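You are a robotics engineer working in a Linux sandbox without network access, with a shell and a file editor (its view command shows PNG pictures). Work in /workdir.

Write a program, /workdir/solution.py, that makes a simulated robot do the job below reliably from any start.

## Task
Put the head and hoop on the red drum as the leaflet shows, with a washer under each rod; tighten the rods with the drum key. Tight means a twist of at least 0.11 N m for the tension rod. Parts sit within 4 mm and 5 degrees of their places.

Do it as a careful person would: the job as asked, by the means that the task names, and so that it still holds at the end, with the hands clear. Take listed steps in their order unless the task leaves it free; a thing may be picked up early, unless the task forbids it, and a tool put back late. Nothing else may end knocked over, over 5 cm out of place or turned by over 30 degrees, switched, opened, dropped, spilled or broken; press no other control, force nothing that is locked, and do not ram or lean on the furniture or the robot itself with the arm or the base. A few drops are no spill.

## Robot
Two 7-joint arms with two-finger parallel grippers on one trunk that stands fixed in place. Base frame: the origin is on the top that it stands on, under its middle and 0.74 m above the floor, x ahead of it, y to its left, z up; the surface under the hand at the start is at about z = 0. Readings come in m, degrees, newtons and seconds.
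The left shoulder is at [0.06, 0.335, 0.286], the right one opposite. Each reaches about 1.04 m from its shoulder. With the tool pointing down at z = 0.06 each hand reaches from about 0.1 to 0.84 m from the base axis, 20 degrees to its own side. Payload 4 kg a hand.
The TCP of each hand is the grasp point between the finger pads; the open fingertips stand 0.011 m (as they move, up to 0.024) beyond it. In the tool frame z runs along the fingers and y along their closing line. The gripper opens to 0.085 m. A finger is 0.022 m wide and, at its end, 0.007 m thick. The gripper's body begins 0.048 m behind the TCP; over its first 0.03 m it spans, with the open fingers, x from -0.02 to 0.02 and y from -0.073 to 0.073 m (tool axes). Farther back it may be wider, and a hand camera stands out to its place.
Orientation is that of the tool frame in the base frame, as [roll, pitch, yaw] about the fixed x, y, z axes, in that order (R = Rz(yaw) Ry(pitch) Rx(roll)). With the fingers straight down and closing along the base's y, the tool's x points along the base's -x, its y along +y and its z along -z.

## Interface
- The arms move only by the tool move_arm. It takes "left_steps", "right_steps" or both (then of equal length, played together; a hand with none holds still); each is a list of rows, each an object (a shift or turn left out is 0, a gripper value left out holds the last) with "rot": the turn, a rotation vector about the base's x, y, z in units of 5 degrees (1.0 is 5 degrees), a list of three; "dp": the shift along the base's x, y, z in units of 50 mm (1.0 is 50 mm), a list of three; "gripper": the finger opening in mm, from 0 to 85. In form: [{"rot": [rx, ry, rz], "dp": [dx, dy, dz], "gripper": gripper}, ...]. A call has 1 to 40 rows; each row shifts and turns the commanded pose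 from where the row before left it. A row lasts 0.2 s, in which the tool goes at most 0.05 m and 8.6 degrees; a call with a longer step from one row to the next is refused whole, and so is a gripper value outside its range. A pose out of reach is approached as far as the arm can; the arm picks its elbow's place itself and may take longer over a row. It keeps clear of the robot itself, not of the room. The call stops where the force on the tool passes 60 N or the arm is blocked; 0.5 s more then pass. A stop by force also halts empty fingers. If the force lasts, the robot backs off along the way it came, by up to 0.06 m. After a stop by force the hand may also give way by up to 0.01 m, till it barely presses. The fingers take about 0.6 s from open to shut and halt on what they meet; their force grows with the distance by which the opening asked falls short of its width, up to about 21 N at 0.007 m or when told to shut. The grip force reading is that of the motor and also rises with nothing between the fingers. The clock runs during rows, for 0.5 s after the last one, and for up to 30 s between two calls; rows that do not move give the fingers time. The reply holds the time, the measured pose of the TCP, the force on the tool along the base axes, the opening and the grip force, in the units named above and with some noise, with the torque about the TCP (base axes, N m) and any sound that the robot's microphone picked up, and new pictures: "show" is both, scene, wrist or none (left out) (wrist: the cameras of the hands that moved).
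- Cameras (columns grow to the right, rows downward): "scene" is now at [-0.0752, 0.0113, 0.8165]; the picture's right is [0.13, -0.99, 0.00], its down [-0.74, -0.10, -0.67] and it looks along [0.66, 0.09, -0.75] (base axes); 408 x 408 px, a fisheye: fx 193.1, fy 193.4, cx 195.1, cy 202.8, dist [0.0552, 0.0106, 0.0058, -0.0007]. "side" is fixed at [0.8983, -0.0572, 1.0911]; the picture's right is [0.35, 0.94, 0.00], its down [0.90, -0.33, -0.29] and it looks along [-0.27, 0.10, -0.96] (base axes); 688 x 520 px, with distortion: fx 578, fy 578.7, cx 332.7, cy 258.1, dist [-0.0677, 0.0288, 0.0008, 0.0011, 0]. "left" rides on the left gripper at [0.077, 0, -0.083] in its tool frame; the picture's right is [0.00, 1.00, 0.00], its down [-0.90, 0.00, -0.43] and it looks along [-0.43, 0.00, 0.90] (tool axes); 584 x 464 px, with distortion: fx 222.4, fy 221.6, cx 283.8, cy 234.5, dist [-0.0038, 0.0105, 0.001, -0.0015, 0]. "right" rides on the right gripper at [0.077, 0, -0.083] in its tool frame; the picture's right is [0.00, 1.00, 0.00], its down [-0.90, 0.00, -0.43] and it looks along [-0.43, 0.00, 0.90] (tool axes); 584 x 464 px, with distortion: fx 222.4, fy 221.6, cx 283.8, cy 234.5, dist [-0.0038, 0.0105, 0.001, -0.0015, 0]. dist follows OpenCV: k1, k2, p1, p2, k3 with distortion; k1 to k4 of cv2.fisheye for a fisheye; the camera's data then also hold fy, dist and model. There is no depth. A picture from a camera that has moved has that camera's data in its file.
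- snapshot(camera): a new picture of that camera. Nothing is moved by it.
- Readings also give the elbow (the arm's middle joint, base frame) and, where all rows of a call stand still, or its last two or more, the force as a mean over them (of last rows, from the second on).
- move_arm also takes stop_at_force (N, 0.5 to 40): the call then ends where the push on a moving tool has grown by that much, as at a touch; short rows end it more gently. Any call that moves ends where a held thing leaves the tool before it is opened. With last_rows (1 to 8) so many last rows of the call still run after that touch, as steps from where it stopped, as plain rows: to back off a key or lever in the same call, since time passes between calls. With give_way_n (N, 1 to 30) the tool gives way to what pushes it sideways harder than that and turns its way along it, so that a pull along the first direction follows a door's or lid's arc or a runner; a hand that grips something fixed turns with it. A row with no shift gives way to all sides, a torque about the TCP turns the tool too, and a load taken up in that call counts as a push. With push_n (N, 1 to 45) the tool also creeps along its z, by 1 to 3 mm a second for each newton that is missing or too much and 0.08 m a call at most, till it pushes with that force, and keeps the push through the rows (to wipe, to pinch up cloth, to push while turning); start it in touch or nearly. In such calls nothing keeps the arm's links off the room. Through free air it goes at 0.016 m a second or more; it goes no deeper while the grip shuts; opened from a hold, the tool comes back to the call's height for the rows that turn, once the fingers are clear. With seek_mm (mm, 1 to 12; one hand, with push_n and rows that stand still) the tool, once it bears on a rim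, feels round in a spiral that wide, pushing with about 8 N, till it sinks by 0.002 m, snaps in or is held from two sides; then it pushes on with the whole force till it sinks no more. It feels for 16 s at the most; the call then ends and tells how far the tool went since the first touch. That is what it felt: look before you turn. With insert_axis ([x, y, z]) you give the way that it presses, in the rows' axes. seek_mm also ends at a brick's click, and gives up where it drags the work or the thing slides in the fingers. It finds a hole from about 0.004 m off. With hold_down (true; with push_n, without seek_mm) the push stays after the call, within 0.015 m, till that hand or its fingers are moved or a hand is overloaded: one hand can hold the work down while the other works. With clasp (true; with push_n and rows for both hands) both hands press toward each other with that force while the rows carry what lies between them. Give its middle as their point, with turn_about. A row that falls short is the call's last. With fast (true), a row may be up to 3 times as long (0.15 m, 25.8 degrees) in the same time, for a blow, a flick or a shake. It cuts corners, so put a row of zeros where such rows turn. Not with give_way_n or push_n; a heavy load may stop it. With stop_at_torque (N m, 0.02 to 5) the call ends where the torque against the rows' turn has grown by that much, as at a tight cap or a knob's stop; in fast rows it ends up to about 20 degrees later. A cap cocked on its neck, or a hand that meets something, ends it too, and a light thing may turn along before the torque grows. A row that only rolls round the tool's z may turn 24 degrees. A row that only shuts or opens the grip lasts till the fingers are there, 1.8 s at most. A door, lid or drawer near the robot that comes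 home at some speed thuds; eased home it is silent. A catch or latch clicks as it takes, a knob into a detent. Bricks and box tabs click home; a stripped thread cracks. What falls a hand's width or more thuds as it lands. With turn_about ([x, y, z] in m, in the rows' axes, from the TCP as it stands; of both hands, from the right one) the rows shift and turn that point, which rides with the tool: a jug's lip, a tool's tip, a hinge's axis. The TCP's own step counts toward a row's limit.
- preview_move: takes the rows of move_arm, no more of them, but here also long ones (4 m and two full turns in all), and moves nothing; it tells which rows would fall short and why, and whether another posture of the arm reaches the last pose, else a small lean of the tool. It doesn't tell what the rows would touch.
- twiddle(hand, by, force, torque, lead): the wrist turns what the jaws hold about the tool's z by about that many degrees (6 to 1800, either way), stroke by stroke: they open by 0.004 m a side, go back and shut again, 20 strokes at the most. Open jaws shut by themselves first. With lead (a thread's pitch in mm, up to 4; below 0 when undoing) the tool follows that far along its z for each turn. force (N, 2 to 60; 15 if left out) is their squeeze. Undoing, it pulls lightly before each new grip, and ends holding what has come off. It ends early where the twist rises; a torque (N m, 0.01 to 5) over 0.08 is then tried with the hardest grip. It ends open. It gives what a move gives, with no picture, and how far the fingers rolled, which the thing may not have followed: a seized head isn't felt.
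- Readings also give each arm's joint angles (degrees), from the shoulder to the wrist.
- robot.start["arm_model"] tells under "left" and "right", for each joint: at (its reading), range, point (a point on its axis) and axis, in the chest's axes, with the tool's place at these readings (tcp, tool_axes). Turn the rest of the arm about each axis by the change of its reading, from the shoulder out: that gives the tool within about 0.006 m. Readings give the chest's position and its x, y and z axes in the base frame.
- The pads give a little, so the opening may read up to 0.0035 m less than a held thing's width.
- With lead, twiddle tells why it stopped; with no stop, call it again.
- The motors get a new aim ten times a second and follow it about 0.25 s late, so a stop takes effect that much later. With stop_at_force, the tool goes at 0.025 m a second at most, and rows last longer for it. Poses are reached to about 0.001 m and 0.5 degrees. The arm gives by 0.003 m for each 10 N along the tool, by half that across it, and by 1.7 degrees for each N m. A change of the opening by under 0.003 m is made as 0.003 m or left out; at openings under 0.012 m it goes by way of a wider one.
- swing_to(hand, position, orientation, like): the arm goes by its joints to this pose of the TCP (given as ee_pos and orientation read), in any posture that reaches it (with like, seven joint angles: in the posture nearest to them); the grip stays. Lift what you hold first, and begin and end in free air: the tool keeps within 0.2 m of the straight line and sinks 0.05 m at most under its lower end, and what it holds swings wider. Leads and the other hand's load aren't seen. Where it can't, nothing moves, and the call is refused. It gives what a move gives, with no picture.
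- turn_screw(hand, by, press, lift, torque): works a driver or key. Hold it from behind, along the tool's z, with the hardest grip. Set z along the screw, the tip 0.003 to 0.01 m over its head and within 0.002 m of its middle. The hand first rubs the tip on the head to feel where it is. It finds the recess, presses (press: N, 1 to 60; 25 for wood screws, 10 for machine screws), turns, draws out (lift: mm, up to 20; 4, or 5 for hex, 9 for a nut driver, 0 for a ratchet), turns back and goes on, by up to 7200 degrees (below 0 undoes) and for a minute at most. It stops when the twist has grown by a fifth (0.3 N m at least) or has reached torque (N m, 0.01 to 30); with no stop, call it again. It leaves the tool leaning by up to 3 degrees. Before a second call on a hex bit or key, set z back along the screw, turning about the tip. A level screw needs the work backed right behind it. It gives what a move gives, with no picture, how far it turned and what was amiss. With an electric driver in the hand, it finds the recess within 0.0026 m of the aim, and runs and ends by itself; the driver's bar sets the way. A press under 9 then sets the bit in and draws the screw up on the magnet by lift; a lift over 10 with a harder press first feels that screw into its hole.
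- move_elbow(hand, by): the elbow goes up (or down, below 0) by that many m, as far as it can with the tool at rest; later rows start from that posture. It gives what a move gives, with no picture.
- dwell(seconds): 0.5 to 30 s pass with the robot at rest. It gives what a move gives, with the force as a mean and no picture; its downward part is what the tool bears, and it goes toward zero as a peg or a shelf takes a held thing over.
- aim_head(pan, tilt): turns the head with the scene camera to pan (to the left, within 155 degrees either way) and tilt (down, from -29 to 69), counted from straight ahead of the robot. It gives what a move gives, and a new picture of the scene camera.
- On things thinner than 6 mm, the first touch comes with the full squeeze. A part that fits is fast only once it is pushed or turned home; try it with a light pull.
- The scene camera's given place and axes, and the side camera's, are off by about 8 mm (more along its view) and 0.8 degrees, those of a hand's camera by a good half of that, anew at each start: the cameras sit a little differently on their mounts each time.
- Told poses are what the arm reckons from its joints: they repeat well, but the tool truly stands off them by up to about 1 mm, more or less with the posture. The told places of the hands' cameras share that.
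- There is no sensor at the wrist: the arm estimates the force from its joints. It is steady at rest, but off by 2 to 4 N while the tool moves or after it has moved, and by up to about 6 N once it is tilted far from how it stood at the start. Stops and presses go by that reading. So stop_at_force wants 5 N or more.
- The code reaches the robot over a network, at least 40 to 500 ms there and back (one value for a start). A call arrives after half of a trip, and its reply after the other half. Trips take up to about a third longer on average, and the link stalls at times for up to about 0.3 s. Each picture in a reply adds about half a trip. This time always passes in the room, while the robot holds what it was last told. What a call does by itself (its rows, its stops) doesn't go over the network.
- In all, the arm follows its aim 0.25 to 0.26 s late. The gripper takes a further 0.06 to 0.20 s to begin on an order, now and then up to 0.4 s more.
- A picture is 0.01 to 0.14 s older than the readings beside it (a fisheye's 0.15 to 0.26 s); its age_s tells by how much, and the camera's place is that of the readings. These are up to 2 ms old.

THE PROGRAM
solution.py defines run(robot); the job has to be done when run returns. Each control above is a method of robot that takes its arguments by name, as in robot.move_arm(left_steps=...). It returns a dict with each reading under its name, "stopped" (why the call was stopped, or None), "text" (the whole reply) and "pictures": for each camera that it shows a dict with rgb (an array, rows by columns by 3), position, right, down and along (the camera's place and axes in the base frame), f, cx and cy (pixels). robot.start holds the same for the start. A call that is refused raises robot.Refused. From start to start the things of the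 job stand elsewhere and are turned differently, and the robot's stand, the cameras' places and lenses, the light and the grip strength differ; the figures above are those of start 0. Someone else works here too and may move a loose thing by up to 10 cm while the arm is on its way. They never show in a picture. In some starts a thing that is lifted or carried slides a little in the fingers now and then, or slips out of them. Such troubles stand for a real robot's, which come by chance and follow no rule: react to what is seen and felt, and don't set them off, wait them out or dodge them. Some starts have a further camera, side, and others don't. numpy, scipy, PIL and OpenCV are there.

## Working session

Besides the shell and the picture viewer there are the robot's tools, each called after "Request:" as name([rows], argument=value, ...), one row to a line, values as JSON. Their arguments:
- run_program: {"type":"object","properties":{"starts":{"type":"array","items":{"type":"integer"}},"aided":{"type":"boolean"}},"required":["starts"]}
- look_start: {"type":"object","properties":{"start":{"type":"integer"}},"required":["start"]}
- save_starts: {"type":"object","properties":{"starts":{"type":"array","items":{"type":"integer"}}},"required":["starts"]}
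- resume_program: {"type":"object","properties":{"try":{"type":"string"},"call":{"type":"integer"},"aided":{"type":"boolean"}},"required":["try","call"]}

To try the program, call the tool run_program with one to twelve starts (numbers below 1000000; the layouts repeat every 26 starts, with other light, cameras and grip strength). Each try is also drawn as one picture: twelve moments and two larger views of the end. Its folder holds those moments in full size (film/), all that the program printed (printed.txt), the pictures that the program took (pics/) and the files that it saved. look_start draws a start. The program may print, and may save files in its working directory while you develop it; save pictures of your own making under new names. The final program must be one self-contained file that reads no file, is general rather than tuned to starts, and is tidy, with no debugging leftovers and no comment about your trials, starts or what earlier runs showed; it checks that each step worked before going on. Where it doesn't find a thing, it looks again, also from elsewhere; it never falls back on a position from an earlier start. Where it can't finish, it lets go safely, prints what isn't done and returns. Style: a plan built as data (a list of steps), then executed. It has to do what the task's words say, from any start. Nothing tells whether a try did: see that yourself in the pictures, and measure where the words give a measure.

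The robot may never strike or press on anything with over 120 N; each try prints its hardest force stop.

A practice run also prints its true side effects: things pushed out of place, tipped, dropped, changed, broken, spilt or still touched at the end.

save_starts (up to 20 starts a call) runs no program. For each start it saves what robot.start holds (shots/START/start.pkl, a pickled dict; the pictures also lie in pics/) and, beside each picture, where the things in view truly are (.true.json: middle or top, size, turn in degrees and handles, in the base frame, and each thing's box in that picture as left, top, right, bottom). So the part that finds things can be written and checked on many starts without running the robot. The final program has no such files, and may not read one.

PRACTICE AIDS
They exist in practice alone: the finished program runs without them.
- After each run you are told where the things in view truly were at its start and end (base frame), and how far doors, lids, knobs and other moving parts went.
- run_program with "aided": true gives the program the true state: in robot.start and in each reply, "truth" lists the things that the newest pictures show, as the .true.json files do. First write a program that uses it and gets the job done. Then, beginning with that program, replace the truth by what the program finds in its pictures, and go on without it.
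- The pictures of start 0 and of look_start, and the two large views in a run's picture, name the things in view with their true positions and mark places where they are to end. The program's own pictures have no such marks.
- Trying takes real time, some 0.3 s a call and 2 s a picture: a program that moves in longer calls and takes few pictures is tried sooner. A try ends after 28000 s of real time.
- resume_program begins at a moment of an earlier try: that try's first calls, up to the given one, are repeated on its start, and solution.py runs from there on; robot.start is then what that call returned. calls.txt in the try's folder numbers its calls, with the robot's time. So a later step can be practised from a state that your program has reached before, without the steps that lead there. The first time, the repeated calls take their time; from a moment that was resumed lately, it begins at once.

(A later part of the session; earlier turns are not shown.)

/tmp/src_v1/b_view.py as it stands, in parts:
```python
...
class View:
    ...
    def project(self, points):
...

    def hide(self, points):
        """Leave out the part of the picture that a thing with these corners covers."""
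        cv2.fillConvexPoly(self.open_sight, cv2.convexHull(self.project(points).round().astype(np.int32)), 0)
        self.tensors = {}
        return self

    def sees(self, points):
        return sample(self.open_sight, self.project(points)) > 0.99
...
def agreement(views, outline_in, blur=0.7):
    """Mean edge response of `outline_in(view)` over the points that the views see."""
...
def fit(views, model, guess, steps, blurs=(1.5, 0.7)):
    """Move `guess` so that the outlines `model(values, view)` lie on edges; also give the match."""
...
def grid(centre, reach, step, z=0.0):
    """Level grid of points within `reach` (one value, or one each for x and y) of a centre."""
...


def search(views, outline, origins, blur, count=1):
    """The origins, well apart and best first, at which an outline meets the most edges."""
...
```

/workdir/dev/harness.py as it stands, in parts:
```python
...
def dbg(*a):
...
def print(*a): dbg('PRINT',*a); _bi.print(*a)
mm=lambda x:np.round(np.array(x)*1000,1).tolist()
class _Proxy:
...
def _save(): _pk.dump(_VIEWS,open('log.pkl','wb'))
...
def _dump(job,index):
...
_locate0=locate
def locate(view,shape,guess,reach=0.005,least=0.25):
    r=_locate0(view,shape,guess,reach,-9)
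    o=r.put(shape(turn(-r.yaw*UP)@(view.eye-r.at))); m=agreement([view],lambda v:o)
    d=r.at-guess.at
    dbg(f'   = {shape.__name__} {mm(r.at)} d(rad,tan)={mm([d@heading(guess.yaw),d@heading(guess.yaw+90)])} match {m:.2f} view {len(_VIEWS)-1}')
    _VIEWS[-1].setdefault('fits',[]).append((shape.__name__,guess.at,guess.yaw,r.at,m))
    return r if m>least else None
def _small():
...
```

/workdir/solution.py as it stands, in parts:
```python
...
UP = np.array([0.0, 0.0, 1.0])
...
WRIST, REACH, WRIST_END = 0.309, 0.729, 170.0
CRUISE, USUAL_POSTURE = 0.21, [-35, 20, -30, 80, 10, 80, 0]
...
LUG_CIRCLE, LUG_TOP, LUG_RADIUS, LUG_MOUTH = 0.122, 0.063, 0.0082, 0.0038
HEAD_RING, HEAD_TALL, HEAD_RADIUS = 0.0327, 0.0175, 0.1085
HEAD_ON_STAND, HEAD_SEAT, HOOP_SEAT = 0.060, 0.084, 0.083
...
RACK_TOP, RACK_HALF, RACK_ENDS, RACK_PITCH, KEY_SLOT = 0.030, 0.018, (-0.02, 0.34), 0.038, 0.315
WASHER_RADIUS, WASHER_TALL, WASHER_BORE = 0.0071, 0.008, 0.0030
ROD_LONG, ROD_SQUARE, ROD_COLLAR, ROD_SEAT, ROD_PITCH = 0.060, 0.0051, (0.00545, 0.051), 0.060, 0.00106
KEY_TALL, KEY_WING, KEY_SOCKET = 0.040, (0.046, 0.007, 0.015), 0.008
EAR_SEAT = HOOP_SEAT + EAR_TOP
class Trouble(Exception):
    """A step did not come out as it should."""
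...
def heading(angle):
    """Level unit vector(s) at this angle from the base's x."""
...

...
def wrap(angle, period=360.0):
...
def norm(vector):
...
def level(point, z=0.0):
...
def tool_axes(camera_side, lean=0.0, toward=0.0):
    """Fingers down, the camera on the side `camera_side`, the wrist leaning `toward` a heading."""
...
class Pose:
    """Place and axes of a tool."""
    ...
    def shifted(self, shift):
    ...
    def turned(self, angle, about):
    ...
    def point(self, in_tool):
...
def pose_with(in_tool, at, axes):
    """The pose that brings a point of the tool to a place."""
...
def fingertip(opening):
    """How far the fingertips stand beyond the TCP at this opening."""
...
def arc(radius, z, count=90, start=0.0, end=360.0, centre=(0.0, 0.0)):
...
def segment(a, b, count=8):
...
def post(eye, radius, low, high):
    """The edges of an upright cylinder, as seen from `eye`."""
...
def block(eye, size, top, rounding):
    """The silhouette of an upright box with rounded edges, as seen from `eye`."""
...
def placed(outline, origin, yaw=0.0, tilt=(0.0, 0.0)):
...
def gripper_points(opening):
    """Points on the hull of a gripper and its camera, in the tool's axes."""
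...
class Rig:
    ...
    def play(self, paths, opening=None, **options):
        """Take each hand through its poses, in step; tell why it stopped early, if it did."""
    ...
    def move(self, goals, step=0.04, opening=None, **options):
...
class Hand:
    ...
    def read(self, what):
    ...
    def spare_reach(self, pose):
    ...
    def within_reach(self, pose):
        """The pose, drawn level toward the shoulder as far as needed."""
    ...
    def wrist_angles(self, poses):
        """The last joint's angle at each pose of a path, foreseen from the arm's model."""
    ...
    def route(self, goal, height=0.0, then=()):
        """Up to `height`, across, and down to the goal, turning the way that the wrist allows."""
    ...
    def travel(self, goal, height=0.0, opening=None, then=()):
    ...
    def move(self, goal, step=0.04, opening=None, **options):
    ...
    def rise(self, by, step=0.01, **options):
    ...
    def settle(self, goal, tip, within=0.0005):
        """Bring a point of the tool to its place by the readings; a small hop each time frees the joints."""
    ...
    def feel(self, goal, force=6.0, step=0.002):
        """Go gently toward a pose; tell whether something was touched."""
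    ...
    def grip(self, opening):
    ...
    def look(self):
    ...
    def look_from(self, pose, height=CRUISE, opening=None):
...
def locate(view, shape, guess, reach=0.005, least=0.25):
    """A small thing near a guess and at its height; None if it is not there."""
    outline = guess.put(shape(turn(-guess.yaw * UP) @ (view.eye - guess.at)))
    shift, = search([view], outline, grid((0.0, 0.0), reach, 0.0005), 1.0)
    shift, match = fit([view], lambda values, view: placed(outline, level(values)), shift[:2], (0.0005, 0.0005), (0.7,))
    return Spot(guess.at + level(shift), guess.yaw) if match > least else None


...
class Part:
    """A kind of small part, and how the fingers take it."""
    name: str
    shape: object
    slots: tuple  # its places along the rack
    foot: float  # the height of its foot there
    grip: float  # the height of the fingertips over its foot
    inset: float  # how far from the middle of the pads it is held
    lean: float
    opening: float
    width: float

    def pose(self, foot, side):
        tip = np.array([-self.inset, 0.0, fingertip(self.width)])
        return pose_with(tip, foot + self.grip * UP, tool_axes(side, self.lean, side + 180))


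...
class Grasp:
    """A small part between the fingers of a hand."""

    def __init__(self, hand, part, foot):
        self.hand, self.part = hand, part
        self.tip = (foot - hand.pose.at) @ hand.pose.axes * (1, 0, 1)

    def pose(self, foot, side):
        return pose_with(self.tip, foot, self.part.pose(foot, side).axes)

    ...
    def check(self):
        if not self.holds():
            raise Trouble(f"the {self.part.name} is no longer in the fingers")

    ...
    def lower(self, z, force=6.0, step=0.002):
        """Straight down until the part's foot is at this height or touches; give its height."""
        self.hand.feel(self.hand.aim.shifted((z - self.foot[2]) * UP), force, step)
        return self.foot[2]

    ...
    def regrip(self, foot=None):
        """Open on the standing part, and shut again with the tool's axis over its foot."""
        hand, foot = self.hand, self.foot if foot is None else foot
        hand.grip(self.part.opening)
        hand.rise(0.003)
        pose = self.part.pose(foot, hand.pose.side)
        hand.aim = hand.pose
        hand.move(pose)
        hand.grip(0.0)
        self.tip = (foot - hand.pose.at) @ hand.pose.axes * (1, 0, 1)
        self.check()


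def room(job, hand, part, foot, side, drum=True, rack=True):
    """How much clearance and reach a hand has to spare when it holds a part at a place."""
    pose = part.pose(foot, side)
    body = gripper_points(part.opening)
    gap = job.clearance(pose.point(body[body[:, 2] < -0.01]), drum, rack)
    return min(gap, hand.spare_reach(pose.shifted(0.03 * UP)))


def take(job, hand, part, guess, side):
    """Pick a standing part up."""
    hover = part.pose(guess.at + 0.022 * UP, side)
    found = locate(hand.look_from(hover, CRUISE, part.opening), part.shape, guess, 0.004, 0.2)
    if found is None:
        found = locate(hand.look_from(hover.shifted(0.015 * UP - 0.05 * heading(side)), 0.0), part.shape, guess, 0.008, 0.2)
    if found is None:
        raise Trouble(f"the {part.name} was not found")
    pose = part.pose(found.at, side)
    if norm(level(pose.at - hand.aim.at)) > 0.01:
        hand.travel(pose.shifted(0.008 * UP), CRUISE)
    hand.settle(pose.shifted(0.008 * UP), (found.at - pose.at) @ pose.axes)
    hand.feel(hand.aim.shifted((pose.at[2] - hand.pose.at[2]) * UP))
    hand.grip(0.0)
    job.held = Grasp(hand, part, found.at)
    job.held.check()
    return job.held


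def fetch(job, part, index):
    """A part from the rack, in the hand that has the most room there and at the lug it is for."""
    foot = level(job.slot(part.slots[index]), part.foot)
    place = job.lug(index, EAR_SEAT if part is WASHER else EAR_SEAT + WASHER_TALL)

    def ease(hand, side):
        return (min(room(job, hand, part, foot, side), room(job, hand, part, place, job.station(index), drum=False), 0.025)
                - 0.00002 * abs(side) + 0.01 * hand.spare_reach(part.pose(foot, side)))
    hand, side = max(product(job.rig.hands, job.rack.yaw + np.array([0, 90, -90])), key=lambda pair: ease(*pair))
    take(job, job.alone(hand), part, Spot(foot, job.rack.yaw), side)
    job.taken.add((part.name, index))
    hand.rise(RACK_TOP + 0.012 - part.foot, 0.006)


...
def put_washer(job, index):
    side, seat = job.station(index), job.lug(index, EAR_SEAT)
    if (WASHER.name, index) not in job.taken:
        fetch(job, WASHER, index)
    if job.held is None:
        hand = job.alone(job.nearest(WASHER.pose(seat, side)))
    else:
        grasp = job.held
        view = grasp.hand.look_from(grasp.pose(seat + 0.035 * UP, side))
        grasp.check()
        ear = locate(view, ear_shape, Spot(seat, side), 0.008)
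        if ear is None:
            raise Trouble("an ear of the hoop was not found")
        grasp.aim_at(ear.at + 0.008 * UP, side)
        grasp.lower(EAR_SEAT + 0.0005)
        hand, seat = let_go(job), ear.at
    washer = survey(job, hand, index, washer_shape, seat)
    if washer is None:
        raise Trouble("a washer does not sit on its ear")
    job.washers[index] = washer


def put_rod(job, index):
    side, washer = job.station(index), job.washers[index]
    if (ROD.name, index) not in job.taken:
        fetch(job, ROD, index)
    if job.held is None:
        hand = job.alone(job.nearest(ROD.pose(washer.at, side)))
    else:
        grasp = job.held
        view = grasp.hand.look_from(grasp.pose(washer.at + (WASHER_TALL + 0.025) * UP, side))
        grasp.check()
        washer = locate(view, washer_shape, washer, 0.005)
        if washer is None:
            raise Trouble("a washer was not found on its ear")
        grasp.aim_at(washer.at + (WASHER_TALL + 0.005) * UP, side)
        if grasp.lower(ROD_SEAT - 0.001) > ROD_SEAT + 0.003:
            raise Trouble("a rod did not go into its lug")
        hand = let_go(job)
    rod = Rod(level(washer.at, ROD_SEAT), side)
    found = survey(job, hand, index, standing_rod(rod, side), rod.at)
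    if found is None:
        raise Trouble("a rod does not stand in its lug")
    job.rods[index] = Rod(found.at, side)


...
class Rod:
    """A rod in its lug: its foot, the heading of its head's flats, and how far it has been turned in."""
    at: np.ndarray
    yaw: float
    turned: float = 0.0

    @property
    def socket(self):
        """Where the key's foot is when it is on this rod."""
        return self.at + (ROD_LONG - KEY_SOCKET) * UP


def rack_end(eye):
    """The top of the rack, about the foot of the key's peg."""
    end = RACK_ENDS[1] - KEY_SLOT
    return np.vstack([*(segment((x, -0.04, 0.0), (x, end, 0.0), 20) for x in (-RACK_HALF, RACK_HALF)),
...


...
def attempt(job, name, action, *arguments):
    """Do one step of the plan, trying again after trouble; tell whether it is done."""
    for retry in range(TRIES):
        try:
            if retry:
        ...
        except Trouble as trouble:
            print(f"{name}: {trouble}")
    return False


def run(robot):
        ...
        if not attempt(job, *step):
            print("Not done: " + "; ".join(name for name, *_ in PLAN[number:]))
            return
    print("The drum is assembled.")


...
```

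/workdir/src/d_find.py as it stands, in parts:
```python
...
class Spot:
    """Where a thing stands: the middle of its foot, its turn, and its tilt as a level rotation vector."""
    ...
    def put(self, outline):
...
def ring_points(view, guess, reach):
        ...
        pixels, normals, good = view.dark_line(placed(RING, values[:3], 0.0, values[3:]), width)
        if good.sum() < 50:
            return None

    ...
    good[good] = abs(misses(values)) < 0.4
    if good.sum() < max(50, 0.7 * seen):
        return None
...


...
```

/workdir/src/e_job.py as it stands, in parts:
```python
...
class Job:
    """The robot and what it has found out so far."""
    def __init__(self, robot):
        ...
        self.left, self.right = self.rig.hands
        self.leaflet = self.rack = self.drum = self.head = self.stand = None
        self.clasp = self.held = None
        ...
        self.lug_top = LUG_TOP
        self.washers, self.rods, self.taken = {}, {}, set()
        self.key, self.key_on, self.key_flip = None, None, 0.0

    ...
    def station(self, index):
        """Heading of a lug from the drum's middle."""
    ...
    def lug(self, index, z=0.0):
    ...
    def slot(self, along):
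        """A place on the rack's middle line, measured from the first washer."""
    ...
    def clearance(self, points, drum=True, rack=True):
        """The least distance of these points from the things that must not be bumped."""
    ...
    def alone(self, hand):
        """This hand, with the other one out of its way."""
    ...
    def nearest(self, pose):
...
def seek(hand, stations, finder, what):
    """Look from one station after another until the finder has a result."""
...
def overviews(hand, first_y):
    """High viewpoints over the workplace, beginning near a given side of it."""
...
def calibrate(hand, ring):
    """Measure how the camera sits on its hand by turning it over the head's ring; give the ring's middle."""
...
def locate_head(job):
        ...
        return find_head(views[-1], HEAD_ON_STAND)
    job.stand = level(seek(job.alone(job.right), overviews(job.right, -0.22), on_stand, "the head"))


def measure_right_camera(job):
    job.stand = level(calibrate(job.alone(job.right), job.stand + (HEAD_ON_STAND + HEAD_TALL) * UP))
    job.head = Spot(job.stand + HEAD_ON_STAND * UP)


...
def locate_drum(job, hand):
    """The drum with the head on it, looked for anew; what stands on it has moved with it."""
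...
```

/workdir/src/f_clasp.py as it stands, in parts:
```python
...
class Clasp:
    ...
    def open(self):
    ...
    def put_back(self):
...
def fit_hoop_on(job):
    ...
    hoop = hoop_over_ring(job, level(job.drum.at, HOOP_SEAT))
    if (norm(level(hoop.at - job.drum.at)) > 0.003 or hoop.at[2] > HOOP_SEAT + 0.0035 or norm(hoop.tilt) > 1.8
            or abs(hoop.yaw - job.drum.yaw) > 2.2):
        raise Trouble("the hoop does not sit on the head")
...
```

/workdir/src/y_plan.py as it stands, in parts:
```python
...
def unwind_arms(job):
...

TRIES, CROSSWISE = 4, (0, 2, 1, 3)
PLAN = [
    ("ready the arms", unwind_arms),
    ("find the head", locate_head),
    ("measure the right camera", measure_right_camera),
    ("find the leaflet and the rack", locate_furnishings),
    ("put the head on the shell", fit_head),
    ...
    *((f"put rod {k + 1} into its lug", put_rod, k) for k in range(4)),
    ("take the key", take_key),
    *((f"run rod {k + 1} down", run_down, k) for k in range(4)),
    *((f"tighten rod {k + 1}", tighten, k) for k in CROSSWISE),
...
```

```bash
cd /workdir && cat > src/g_small.py <<'EOF'


# ---------------------------------------------------------------- washers and rods
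# A shape gives a part's outline, about the middle of its foot, as seen from an eye in the part's axes.

EAR_EDGE = np.vstack([arc(0.0107, -0.003, 20, -58, 58),
                      *(segment((0.006, 0.0089 * s, -0.003), (-0.007, 0.0184 * s, -0.003), 10) for s in (1, -1))])
ROD_SLIDE, ROD_GAUGE = 0.085, 0.0015


def washer_shape(eye):
    return np.vstack([post(eye, WASHER_RADIUS, 0.0, WASHER_TALL), arc(WASHER_BORE, WASHER_TALL - 0.001, 14)])


def rod_shape(eye):
    corners = ROD_SQUARE / np.sqrt(2) * heading(np.arange(45, 406, 90)) + ROD_LONG * UP
    return np.vstack([arc(*ROD_COLLAR, 28), *(segment(a, b, 4) for a, b in zip(corners, corners[1:]))])


def key_shape(eye):
    return block(eye, KEY_WING, KEY_TALL, 0.003)


def bare_ear(eye):
    return np.vstack([EAR_EDGE, arc(0.0040, -0.0015, 20)])


def washer_on_ear(eye):
    return np.vstack([EAR_EDGE, washer_shape(eye)])


def racked_rod(eye):
    edges = [segment((x, -0.025, RACK_TOP), (x, 0.025, RACK_TOP), 14) for x in (-RACK_HALF, RACK_HALF)]
    holes = [arc(0.0033, RACK_TOP, 12, centre=(0.0, y)) for y in (-RACK_PITCH, 0.0, RACK_PITCH)]
    return np.vstack([rod_shape(eye), *edges, *holes])


def rack_end(eye):
    """The top of the rack, about the foot of the key's peg."""
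    end = RACK_ENDS[1] - KEY_SLOT
    return np.vstack([*(segment((x, -0.04, 0.0), (x, end, 0.0), 20) for x in (-RACK_HALF, RACK_HALF)),
                      segment((-RACK_HALF, end, 0.0), (RACK_HALF, end, 0.0), 24)])


def racked_key(eye):
    return np.vstack([key_shape(eye), rack_end(eye)])


def over_ear(shape, spot, station):
    """The shape of a part that stands at a lug, with the washer and the ear below its head."""
    below = placed(np.vstack([EAR_EDGE, arc(WASHER_RADIUS, WASHER_TALL, 28)]), (EAR_SEAT - spot.at[2]) * UP, station - spot.yaw)
    return lambda eye: np.vstack([shape(eye), below])


def locate(views, shape, guess, reach=0.005, least=0.25):
    """A small thing near a guess and at its height; None if it is not there."""
    outlines = {view: guess.put(shape(turn(-guess.yaw * UP) @ (view.eye - guess.at))) for view in views}
    shift, = search(views, outlines[views[0]], grid((0.0, 0.0), reach, 0.0005), 1.0)
    shift, match = fit(views, lambda values, view: placed(outlines[view], level(values)), shift[:2], (0.0005, 0.0005), (0.7,))
    return Spot(guess.at + level(shift), guess.yaw) if match > least else None


@dataclass
class Part:
    """A kind of small part, and how the fingers take it."""
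    name: str
    racked: object  # its shape in the rack
    slots: tuple  # its places along the rack
    foot: float  # the height of its foot there
    grip: float  # the height of the fingertips over its foot
    inset: float  # how far from the middle of the pads it is held
    lean: float
    opening: float
    width: float

    def pose(self, foot, side):
        tip = np.array([-self.inset, 0.0, fingertip(self.width)])
        return pose_with(tip, foot + self.grip * UP, tool_axes(side, self.lean, side + 180))

    def home(self, job, index=0):
        return Spot(level(job.slot(self.slots[index]), self.foot), job.rack.yaw)


WASHER = Part("washer", washer_shape, tuple(RACK_PITCH * np.arange(4)), RACK_TOP, 0.0025, 0.0045, 10.0, 0.026, 0.0142)
ROD = Part("rod", racked_rod, tuple(RACK_PITCH * np.arange(4, 8)), 0.0, 0.0533, 0.003, 10.0, 0.020, 0.0053)
KEY = Part("key", racked_key, (KEY_SLOT,), RACK_TOP, 0.027, 0.0, 0.0, 0.024, 0.007)


@dataclass
class Rod:
    """A rod in its lug: its foot, the heading of its head's flats, and how far it has been turned in."""
    at: np.ndarray
    yaw: float
    turned: float = 0.0

    @property
    def socket(self):
        """Where the key's foot is when it is on this rod."""
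        return self.at + (ROD_LONG - KEY_SOCKET) * UP


class Grasp:
    """A small part between the fingers of a hand."""

    def __init__(self, hand, part, foot):
        self.hand, self.part = hand, part
        self.tip = (foot - hand.pose.at) @ hand.pose.axes * (1, 0, 1)

    def pose(self, foot, side):
        return pose_with(self.tip, foot, self.part.pose(foot, side).axes)

    @property
    def foot(self):
        return self.hand.pose.point(self.tip)

    def holds(self):
        return abs(self.hand.opening - self.part.width) < 0.002

    def check(self):
        if not self.holds():
            raise Trouble(f"the {self.part.name} is no longer in the fingers")

    def survey(self, foot, side):
        """Two views of what lies below, with the part's foot carried to a place."""
        views = [self.hand.look_from(self.pose(foot - inward * heading(side), side)) for inward in (0.022, 0.0)]
        self.check()
        return views

    def aim_at(self, foot, side):
        self.hand.settle(self.pose(foot, side), self.tip)

    def lower(self, z, force=6.0):
        """Straight down until the part's foot is at this height or touches; give its height."""
        self.hand.feel(self.hand.aim.shifted((z - self.foot[2]) * UP), force)
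        self.check()
        return self.foot[2]

    def insert(self, mouth, side, least, most, force, tries):
        """Sink the part's foot in at a mouth; where it meets the edge, lift it and try a little beside."""
        for ahead, aside, twist in tries:
            self.aim_at(mouth + turn(side * UP) @ (ahead, aside, 0.007), side + twist)
            if self.lower(mouth[2] - most, force) < mouth[2] - least:
                return
            self.hand.rise(0.007)
        raise Trouble(f"the {self.part.name} did not go in")

    def regrip(self, foot):
        """Open on the standing part, and shut again with the tool's axis over its foot."""
        hand = self.hand
        hand.grip(self.part.opening)
        hand.rise(0.003)
        pose = self.part.pose(foot, hand.pose.side)
        hand.aim = hand.pose
        hand.move(pose)
        hand.grip(0.0)
        self.tip = (foot - hand.pose.at) @ hand.pose.axes * (1, 0, 1)
        self.check()


def room(job, hand, part, foot, side, drum=True, rack=True):
    """How much clearance and reach a hand has to spare when it holds a part at a place."""
    pose = part.pose(foot, side)
    body = gripper_points(part.opening)
    gap = job.clearance(pose.point(body[body[:, 2] < -0.01]), drum, rack)
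    return min(gap, hand.spare_reach(pose.shifted(0.03 * UP)))


def take(job, hand, part, shape, guess, side):
    """Shut the fingers on a standing part."""
    hover = part.pose(guess.at + 0.022 * UP, side)
    found = locate([hand.look_from(hover, CRUISE, part.opening)], shape, guess, 0.0035, 0.25)
    if found is None:
        found = locate([hand.look_from(hover.shifted(0.015 * UP - 0.05 * heading(side)), 0.0)], shape, guess, 0.008, 0.25)
    if found is None:
        raise Trouble(f"the {part.name} was not found")
    pose = part.pose(found.at, side)
    if norm(level(pose.at - hand.aim.at)) > 0.01:
        hand.travel(pose.shifted(0.008 * UP))
    hand.settle(pose.shifted(0.008 * UP), (found.at - pose.at) @ pose.axes)
    hand.feel(hand.aim.shifted((pose.at[2] - hand.pose.at[2]) * UP))
    hand.grip(0.0)
    job.held = Grasp(hand, part, found.at)
    job.held.check()
    return job.held


def fetch(job, part, index):
    """A part from the rack, in the hand that has the most room there and at the lug it is for."""
    home = part.home(job, index)
    place = job.lug(index, EAR_SEAT if part is WASHER else EAR_SEAT + WASHER_TALL)

    def ease(hand, side):
        return (min(room(job, hand, part, home.at, side), room(job, hand, part, place, job.station(index), drum=False), 0.025)
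                - 0.00002 * abs(side) + 0.01 * hand.spare_reach(part.pose(home.at, side)))
    hand, side = max(product(job.rig.hands, home.yaw + np.array([0, 90, -90])), key=lambda pair: ease(*pair))
    grasp = take(job, job.alone(hand), part, part.racked, home, side)
    hand.rise(RACK_TOP + 0.014 - part.foot, 0.006)
    grasp.check()
    return grasp


def let_go(job, rise=0.03):
    hand = job.held.hand
    hand.grip(job.held.part.width + 0.011)
    job.held = None
    hand.rise(rise)
    return hand


def put_washer(job, index):
    side, seat = job.station(index), job.lug(index, EAR_SEAT)
    hand = job.nearest(WASHER.pose(seat, side))
    if index not in job.washers:
        grasp = job.held or fetch(job, WASHER, index)
        ear = locate(grasp.survey(seat + 0.035 * UP, side), bare_ear, Spot(seat, side), 0.006, 0.22)
        if ear is None:
            raise Trouble("an ear of the hoop was not found")
        grasp.aim_at(ear.at + 0.009 * UP, side)
        grasp.lower(EAR_SEAT + 0.0005)
        hand, job.washers[index] = let_go(job), ear
    for out, up in ((0.02, 0.052), (-0.04, 0.06)):
        pose = Pose(seat + up * UP + out * heading(side), tool_axes(side, WASHER.lean, side + 180))
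        washer = locate([job.alone(hand).look_from(pose, CRUISE, 0.04)], washer_shape, job.washers[index], 0.004)
        if washer is not None:
            job.washers[index] = washer
            return
    raise Trouble("a washer does not sit on its ear")


def pinches(hand, rod, z):
    """Whether fingers that shut at this height over a rod's place meet its head."""
    pose = ROD.pose(level(rod.at, z - ROD.grip), rod.yaw)
    hand.travel(pose, CRUISE)
    hand.move(hand.aim.shifted((pose.at[2] - hand.pose.at[2]) * UP))
    met = hand.grip(0.0) > 0.003
    hand.grip(ROD.opening)
    return met


def put_rod(job, index):
    """The rod goes through its washer and slides the rest of the way down by its own weight.

    The fingers then gauge its height: a rod that has missed the lug's mouth stands proud.
    """
    side, washer = job.station(index), job.washers[index]
    hand = job.nearest(ROD.pose(washer.at, side))
    if job.held or index not in job.rods:
        grasp = job.held or fetch(job, ROD, index)
        washer = locate(grasp.survey(washer.at + (WASHER_TALL + 0.025) * UP, side), washer_on_ear, washer, 0.004, 0.22)
        if washer is None:
            raise Trouble("a washer was not found on its ear")
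        grasp.insert(washer.at + WASHER_TALL * UP, side, 0.008, EAR_SEAT + WASHER_TALL - ROD_SLIDE, 6.0,
                     [(ahead, 0.0, 0.0) for ahead in (0.0, 0.002, -0.002, 0.004, -0.004)])
        hand, job.rods[index] = let_go(job, 0.0), Rod(level(washer.at, ROD_SEAT), side)
    rod = job.rods[index]
    for _ in range(3):
        if not pinches(job.alone(hand), rod, ROD_SEAT + ROD_LONG + ROD_GAUGE):
            break
        grasp = take(job, hand, ROD, rod_shape, Spot(level(rod.at, LUG_TOP), side), side)
        hand.move(grasp.pose(level(2 * rod.at - job.lug(index), ROD_SLIDE - 0.005), side), 0.004)
        let_go(job, 0.0)
    else:
        raise Trouble("a rod does not go into its lug")
    if not pinches(hand, rod, ROD_SEAT + ROD.grip + 0.001):
        raise Trouble("a rod does not stand in its lug")
    hand.rise(0.03)
EOF
cat > src/h_key.py <<'EOF'


# ---------------------------------------------------------------- the key

KEY_CLEAR, KEY_SLACK, KEY_GIVE = 0.056, 6.5, 10.0  # opening clear of the wing; play on a rod; degrees of give per N m
KEY_TRIES = [(0.0, 0.0, 0.0), (0.0012, 0.0, 0.0), (-0.0012, 0.0, 0.0), (0.0, 0.001, 0.0), (0.0, -0.001, 0.0),
             (0.0, 0.0, 9.0), (0.0, 0.0, -9.0), (0.0025, 0.0, 0.0), (-0.0025, 0.0, 0.0)]
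RUN_IN, TIGHT_STEP = 2130.0, 8.0  # the turn that leaves a collar just over its washer, and the steps after it
TWIST = 0.22  # N m, twice what counts as tight


def stroke(pose, angle, shift=np.zeros(3)):
    """Poses that roll a tool clockwise by an angle, with a shift halfway."""
    rolls = [pose.turned(-angle * u, pose.at) for u in np.linspace(0, 1, int(abs(angle) // 23) + 2)]
    half = len(rolls) // 2
    return rolls[1:half + 1] + [roll.shifted(shift) for roll in rolls[half:]]


def roll(hand, angle):
    hand.rig.play({hand: stroke(hand.aim, angle)})


def best_side(hand, foot, sides):
    """The heading of the key's wing from which the wrist has the most room for a half turn."""
    def strain(side):
        pose = KEY.pose(foot + 0.03 * UP, side)
        way = hand.route(pose, CRUISE, stroke(pose, 180))
        return max(abs(hand.wrist_angles(way + stroke(pose, 180))).max(), 150) + 0.2 * len(way)
    return min(sides, key=strain)


def key_reach(job, hand, index):
    return hand.spare_reach(KEY.pose(job.rods[index].socket + 0.012 * UP, 0.0))


def lift_key(job):
    """Draw the key off its rod; it comes freely only once the twist is taken off it."""
    if job.key_on is None:
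        return
    grasp, hand = job.held, job.held.hand
    for back in (KEY_SLACK, 3.0, 3.0, -9.0):
        roll(hand, -back)
        hand.grip(0.0)
        seat, load = hand.pose, hand.read("contact_force")[2]
        stopped = hand.rise(0.018, 0.004, stop_at_force=8)
        grasp.check()
        if not stopped and load - hand.read("contact_force")[2] < 6.5:
            job.key_on = None
            return
        hand.feel(seat)
        grasp.regrip(job.rods[job.key_on].socket)
    raise Trouble("the key sticks on a rod")


def seat_key(grasp, seat, side):
    grasp.insert(seat + KEY_SOCKET * UP, side, 0.0022, KEY_SOCKET + 0.004, 8.0, KEY_TRIES)


def key_onto(job, index):
    """Set the held key on a rod."""
    grasp, rod = job.held, job.rods[index]
    hand = grasp.hand
    lift_key(job)
    side = best_side(hand, rod.socket, rod.yaw + 90 * np.arange(4))
    hover = grasp.pose(rod.socket + 0.026 * UP, side)
    hand.travel(hover.shifted(-0.07 * heading(side)), 0.19, then=stroke(hover, 180))
    grasp.check()
    found = locate([hand.look()], over_ear(rod_shape, rod, job.station(index)), Spot(rod.at, rod.yaw), 0.005, 0.35)
    if found is None:
        raise Trouble("a rod was not found in its lug")
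    rod.at = found.at
    hand.move(grasp.pose(rod.socket + 0.024 * UP, side))
    seat_key(grasp, rod.socket, side)
    job.key_on = index
    grasp.regrip(rod.socket)


def leave_key(job, foot):
    """Let the key stand where it is."""
    job.key = Spot(foot, job.held.hand.pose.side + job.key_flip)
    let_go(job, 0.025)


def take_key(job, hand=None):
    """Take hold of the key where it stands, on a rod or on its peg."""
    key = KEY.home(job) if job.key_on is None else job.key
    hand = job.alone(hand or job.nearest(KEY.pose(key.at, 0.0)))
    if job.key_on is None:
        job.key_flip = 0.0
        take(job, hand, KEY, KEY.racked, key, key.yaw)
        hand.rise(0.022, 0.005)
        job.held.check()
    else:
        side = best_side(hand, key.at, (key.yaw, key.yaw + 180))
        take(job, hand, KEY, over_ear(key_shape, key, job.station(job.key_on)), key, side)
        job.key_flip = key.yaw - side


def pass_key(job, hand):
    """The other hand takes the key over from a rod that both reach."""
    def both_reach(index):
        return min(*(key_reach(job, hand, index) for hand in job.rig.hands), 0.02) + 0.012 * (index == job.key_on)
    relay = max(job.rods, key=both_reach)
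    if relay != job.key_on:
        key_onto(job, relay)
    leave_key(job, job.rods[relay].socket)
    take_key(job, hand)


class Strokes:
    """Turns of the key on a rod, corrected by how the last ones strayed from the rod's axis."""

    def __init__(self, job, index):
        if job.held is None:
            take_key(job)
        best = max(job.rig.hands, key=lambda hand: key_reach(job, hand, index))
        if best is not job.held.hand and key_reach(job, job.held.hand, index) < 0.004:
            pass_key(job, best)
        if job.key_on != index:
            key_onto(job, index)
        self.job, self.hand, self.rod = job, job.held.hand, job.rods[index]
        self.stray, self.shifted = np.zeros(3), np.zeros(3)

    def error(self):
        return self.rod.socket - self.job.held.foot

    def go_back(self):
        """Let the key stand and turn the open hand back by half a turn."""
        hand = self.hand
        hand.rig.play({hand: [hand.aim] + stroke(hand.aim, -180, -self.shifted - ROD_PITCH / 2 * UP)}, KEY_CLEAR)
        self.shifted, self.job.key_flip = np.zeros(3), self.job.key_flip + 180
        if norm(self.error()) > 0.0013:
            self.stray = self.stray - 0.8 * self.error()
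            hand.move(hand.aim.shifted(0.8 * self.error()))

    def turn(self, angle, rest=0, **options):
        """Turn clockwise by an angle, or by as much of it as one stroke gives."""
        hand, rod = self.hand, self.rod
        if hand.wrist > max(WRIST_END - min(angle, 180), 180 - WRIST_END):
            self.go_back()
        angle, before, loose = min(angle, 180, WRIST_END - hand.wrist), hand.pose.side, not self.job.held.holds()
        shift = self.stray * angle / 180
        way = [hand.aim] * loose + stroke(hand.aim, angle, shift)
        hand.rig.play({hand: way + way[-1:] * rest}, 0.0 if loose else None, **options)
        if hand.opening < KEY.width - 0.002:
            raise Trouble("the key is no longer in the fingers")
        done = wrap(before - hand.pose.side - angle / 2) + angle / 2
        rod.turned, rod.yaw = rod.turned + done, hand.pose.side + KEY_SLACK
        rod.at, self.shifted = rod.at - ROD_PITCH * done / 360 * UP, self.shifted + shift
        if done > 170:
            self.stray = self.stray + 0.7 * self.error()

    def strained(self):
        """Whether the wing has begun to force the fingers apart, which takes some 0.4 N m."""
        return self.hand.opening > KEY.width + 0.0008

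    def release(self):
        """Open the fingers with the arm at rest; the fall of the wrist's torque is the rod's twist."""
        held = self.hand.read("ft_torque")[2]
        self.hand.grip(KEY.opening)
        return float(held - self.hand.read("ft_torque")[2])

    def unwind(self, twist):
        """Turn the open hand back by what the grip gave under this twist."""
        roll(self.hand, -KEY_GIVE * twist)
        self.rod.yaw += KEY_GIVE * twist


def run_down(job, index):
    """Turn a rod in until its collar is just over the washer."""
    strokes = Strokes(job, index)
    for _ in range(30):
        if strokes.rod.turned > RUN_IN - 10:
            return
        strokes.turn(RUN_IN - strokes.rod.turned, stop_at_torque=0.45)
        if strokes.strained():
            return strokes.unwind(strokes.release())
    raise Trouble("a rod does not turn")


def tighten(job, index):
    """Turn a rod on in small steps until it has taken the full twist twice running."""
    strokes, last = Strokes(job, index), 0.0
    for _ in range(60):
        strokes.turn(TIGHT_STEP, rest=3)
        twist = strokes.release()
        if min(twist, last + 0.04) > TWIST or twist > 1.6 * TWIST:
            return strokes.unwind(twist)
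        last = twist
    raise Trouble("a rod turns without getting tight")


def return_key(job):
    """The key back on its peg, the same way round as it stood."""
    home = KEY.home(job)
    best = job.nearest(KEY.pose(home.at, 0.0))
    if job.held is None:
        take_key(job)
    if best is not job.held.hand:
        pass_key(job, best)
    lift_key(job)
    grasp, side = job.held, home.yaw - job.key_flip
    view = best.look_from(grasp.pose(home.at + 0.035 * UP, side))
    grasp.check()
    peg = locate([view], rack_end, home)
    if peg is None:
        raise Trouble("the key's peg was not found")
    seat_key(grasp, peg.at, side)
    leave_key(job, peg.at)
    if locate([best.look()], key_shape, peg, 0.003) is None:
        raise Trouble("the key does not stand on its peg")
EOF
python3 - <<'EOF'
def sub(p,a,b):
    s=open(p).read(); assert a in s,(p,a); open(p,'w').write(s.replace(a,b))
sub('src/d_find.py','if good.sum() < 50:','if good.sum() < 30:')
sub('src/d_find.py','max(50, 0.7 * seen)','max(30, 0.7 * seen)')
sub('src/e_job.py','self.washers, self.rods, self.taken = {}, {}, set()','self.washers, self.rods = {}, {}')
sub('src/e_job.py','self.leaflet = self.rack = self.drum = self.head = self.stand = None','self.leaflet = self.rack = self.drum = self.head = None')
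sub('src/e_job.py','''    job.stand = level(seek(job.alone(job.right), overviews(job.right, -0.22), on_stand, "the head"))''','''    job.head = Spot(level(seek(job.alone(job.right), overviews(job.right, -0.22), on_stand, "the head"), HEAD_ON_STAND))''')
sub('src/e_job.py','''    job.stand = level(calibrate(job.alone(job.right), job.stand + (HEAD_ON_STAND + HEAD_TALL) * UP))
    job.head = Spot(job.stand + HEAD_ON_STAND * UP)''','''    job.head.at = calibrate(job.alone(job.right), job.head.at + HEAD_TALL * UP) - HEAD_TALL * UP''')
sub('src/f_clasp.py','abs(hoop.yaw - job.drum.yaw) > 2.2','abs(hoop.yaw - job.drum.yaw) > 1.2')
sub('src/f_clasp.py','or norm(hoop.tilt) > 1.8','or norm(hoop.tilt) > 2.2')
sub('src/b_view.py','''    def hide(self, points):
        """Leave out the part of the picture that a thing with these corners covers."""
        cv2.fillConvexPoly(self.open_sight, cv2.convexHull(self.project(points).round().astype(np.int32)), 0)
        self.tensors = {}
        return self

''','')
sub('src/y_plan.py','TRIES, CROSSWISE = 4, (0, 2, 1, 3)','TRIES, CROSSWISE = 4, (3, 1, 0, 2)')
sub('src/y_plan.py','''    ("take the key", take_key),
''','')
sub('dev/harness.py','''def locate(view,shape,guess,reach=0.005,least=0.25):
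    r=_locate0(view,shape,guess,reach,-9)
    o=r.put(shape(turn(-r.yaw*UP)@(view.eye-r.at))); m=agreement([view],lambda v:o)''','''def locate(views,shape,guess,reach=0.005,least=0.25):
    r=_locate0(views,shape,guess,reach,-9)
    m=agreement(views,lambda v:r.put(shape(turn(-r.yaw*UP)@(v.eye-r.at))))''')
EOF
cat > src/z_run.py <<'EOF'


def free_hands(job):
    """Put down what is clasped, leave the key on its rod, and lift the hands into free air."""
    if job.clasp is not None:
        job.clasp.put_back()
    if job.key_on is not None and job.held is not None:
        leave_key(job, job.rods[job.key_on].socket)
    if job.held is not None and not job.held.holds():
        job.held = None
    for hand in job.rig.hands:
        hand.braced, hand.aim = False, hand.pose
        if hand.opening < 0.023 and (job.held is None or job.held.hand is not hand):
            hand.grip(0.024)
    job.rig.move({hand: hand.within_reach(hand.aim.shifted(max(CRUISE - hand.aim.at[2], 0.0) * UP)) for hand in job.rig.hands}, 0.01)


def recover(job):
    """After trouble: free the hands, and see where the drum is."""
    free_hands(job)
    unwind_arms(job)
    if len(job.drum_shape) > 1:
        locate_drum(job, job.alone(job.held.hand if job.held else job.right))


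def lay_down(job):
    """Set a held small part down on the table, beside the drum."""
    if job.held is not None:
        hand = job.held.hand
        hand.travel(job.held.pose(level(job.drum.at, 0.03) + 0.19 * heading(90 * hand.outward), 0.0), CRUISE)
        job.held.lower(0.0)
        let_go(job)


def attempt(job, name, action, *arguments):
    """Do one step of the plan, trying again after trouble; tell whether it is done."""
    for retry in range(TRIES):
        try:
            if retry:
                recover(job)
            action(job, *arguments)
            return True
        except Trouble as trouble:
            print(f"{name}: {trouble}")
    return False


def give_up(job, steps):
    for action in (free_hands, lay_down, clear_hands):
        try:
            action(job)
        except Trouble as trouble:
            print(f"while letting go: {trouble}")
    print("Not done: " + "; ".join(name for name, *_ in steps))


def run(robot):
    job = Job(robot)
    for number, step in enumerate(PLAN):
        if not attempt(job, *step):
            return give_up(job, PLAN[number:])
    print("The drum is assembled.")
EOF
cat > dev/s10.py <<'EOF'
def _wreck(job):
    _TAG[0]='wreck'; _small()
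    for h in job.rig.hands: h.look()
def _rodtruth(hand,at):
    T=_ROBOT[0].snapshot(camera=hand.name).get('truth') or []
    return [(t['name'][:7],t['centre'],t['yaw'],t['tilt']) for t in T if t['name'] in('tension rod','sleeved washer','drum key') and norm(level(np.array(t['centre'])-at))<0.02]
_pinches0=pinches
STAIR=[False]
def pinches(hand,rod,z):
    r=_pinches0(hand,rod,z)
    dbg('PINCH',mm(z),r,_rodtruth(hand,rod.at) if z>0.118 else '')
    if STAIR[0] and z>0.118 and not r:
        for dz in (0.0005,0.001,0.0015,0.002,0.003):
            if _pinches0(hand,rod,z-dz): break
        dbg('STAIR',hand.name,mm(dz))
    return r
_release0=Strokes.release
def _release(self):
    w=self.hand.opening; t=_release0(self); dbg('TWIST',f'{self.rod.turned:.0f} {t:.2f} w{w*1000:.1f}'); return t
Strokes.release=_release
def _recheck(job):
    for k in CROSSWISE[:2]:
        s=Strokes(job,k); dbg('RECHECK',k,_rodtruth(s.hand,s.rod.at))
        for n in range(4):
            s.turn(3.5,rest=3); t=s.release()
        dbg('RECHECK',k,_rodtruth(s.hand,s.rod.at)); s.unwind(t)
def _go(job,first=0,skip=(),extra=False):
    t0=_time.time()
    try:
        for i,(name,f,*a) in enumerate(PLAN):
            if i<first or f in skip: continue
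            if extra and f is return_key: dbg('STEP recheck'); attempt(job,'recheck',_recheck)
            _TAG[0]=f.__name__; dbg('STEP',i,name,f'real {_time.time()-t0:.0f} robot {job.rig.readings["time"]}')
            if not attempt(job,name,f,*a): dbg('GAVEUP',name); _wreck(job); give_up(job,PLAN[i:]); break
            if f in(fit_hoop_on,clear_hands) or i==14: _small()
            _dump(job,i)
    except Exception:
        dbg('FAIL',_tb.format_exc())
    _save()
def run(robot):
    STAIR[0]=True; _MOST[0]=1150; _LONGEST[0]=4500
    robot=_ROBOT[0]=_Proxy(robot); _go(Job(robot),extra=True)
EOF
./mk.sh dev/harness.py dev/s10.py; grep -n "job.stand\|standing_rod\|ear_shape\|job.taken" solution.py
```

```text
(no output)
```

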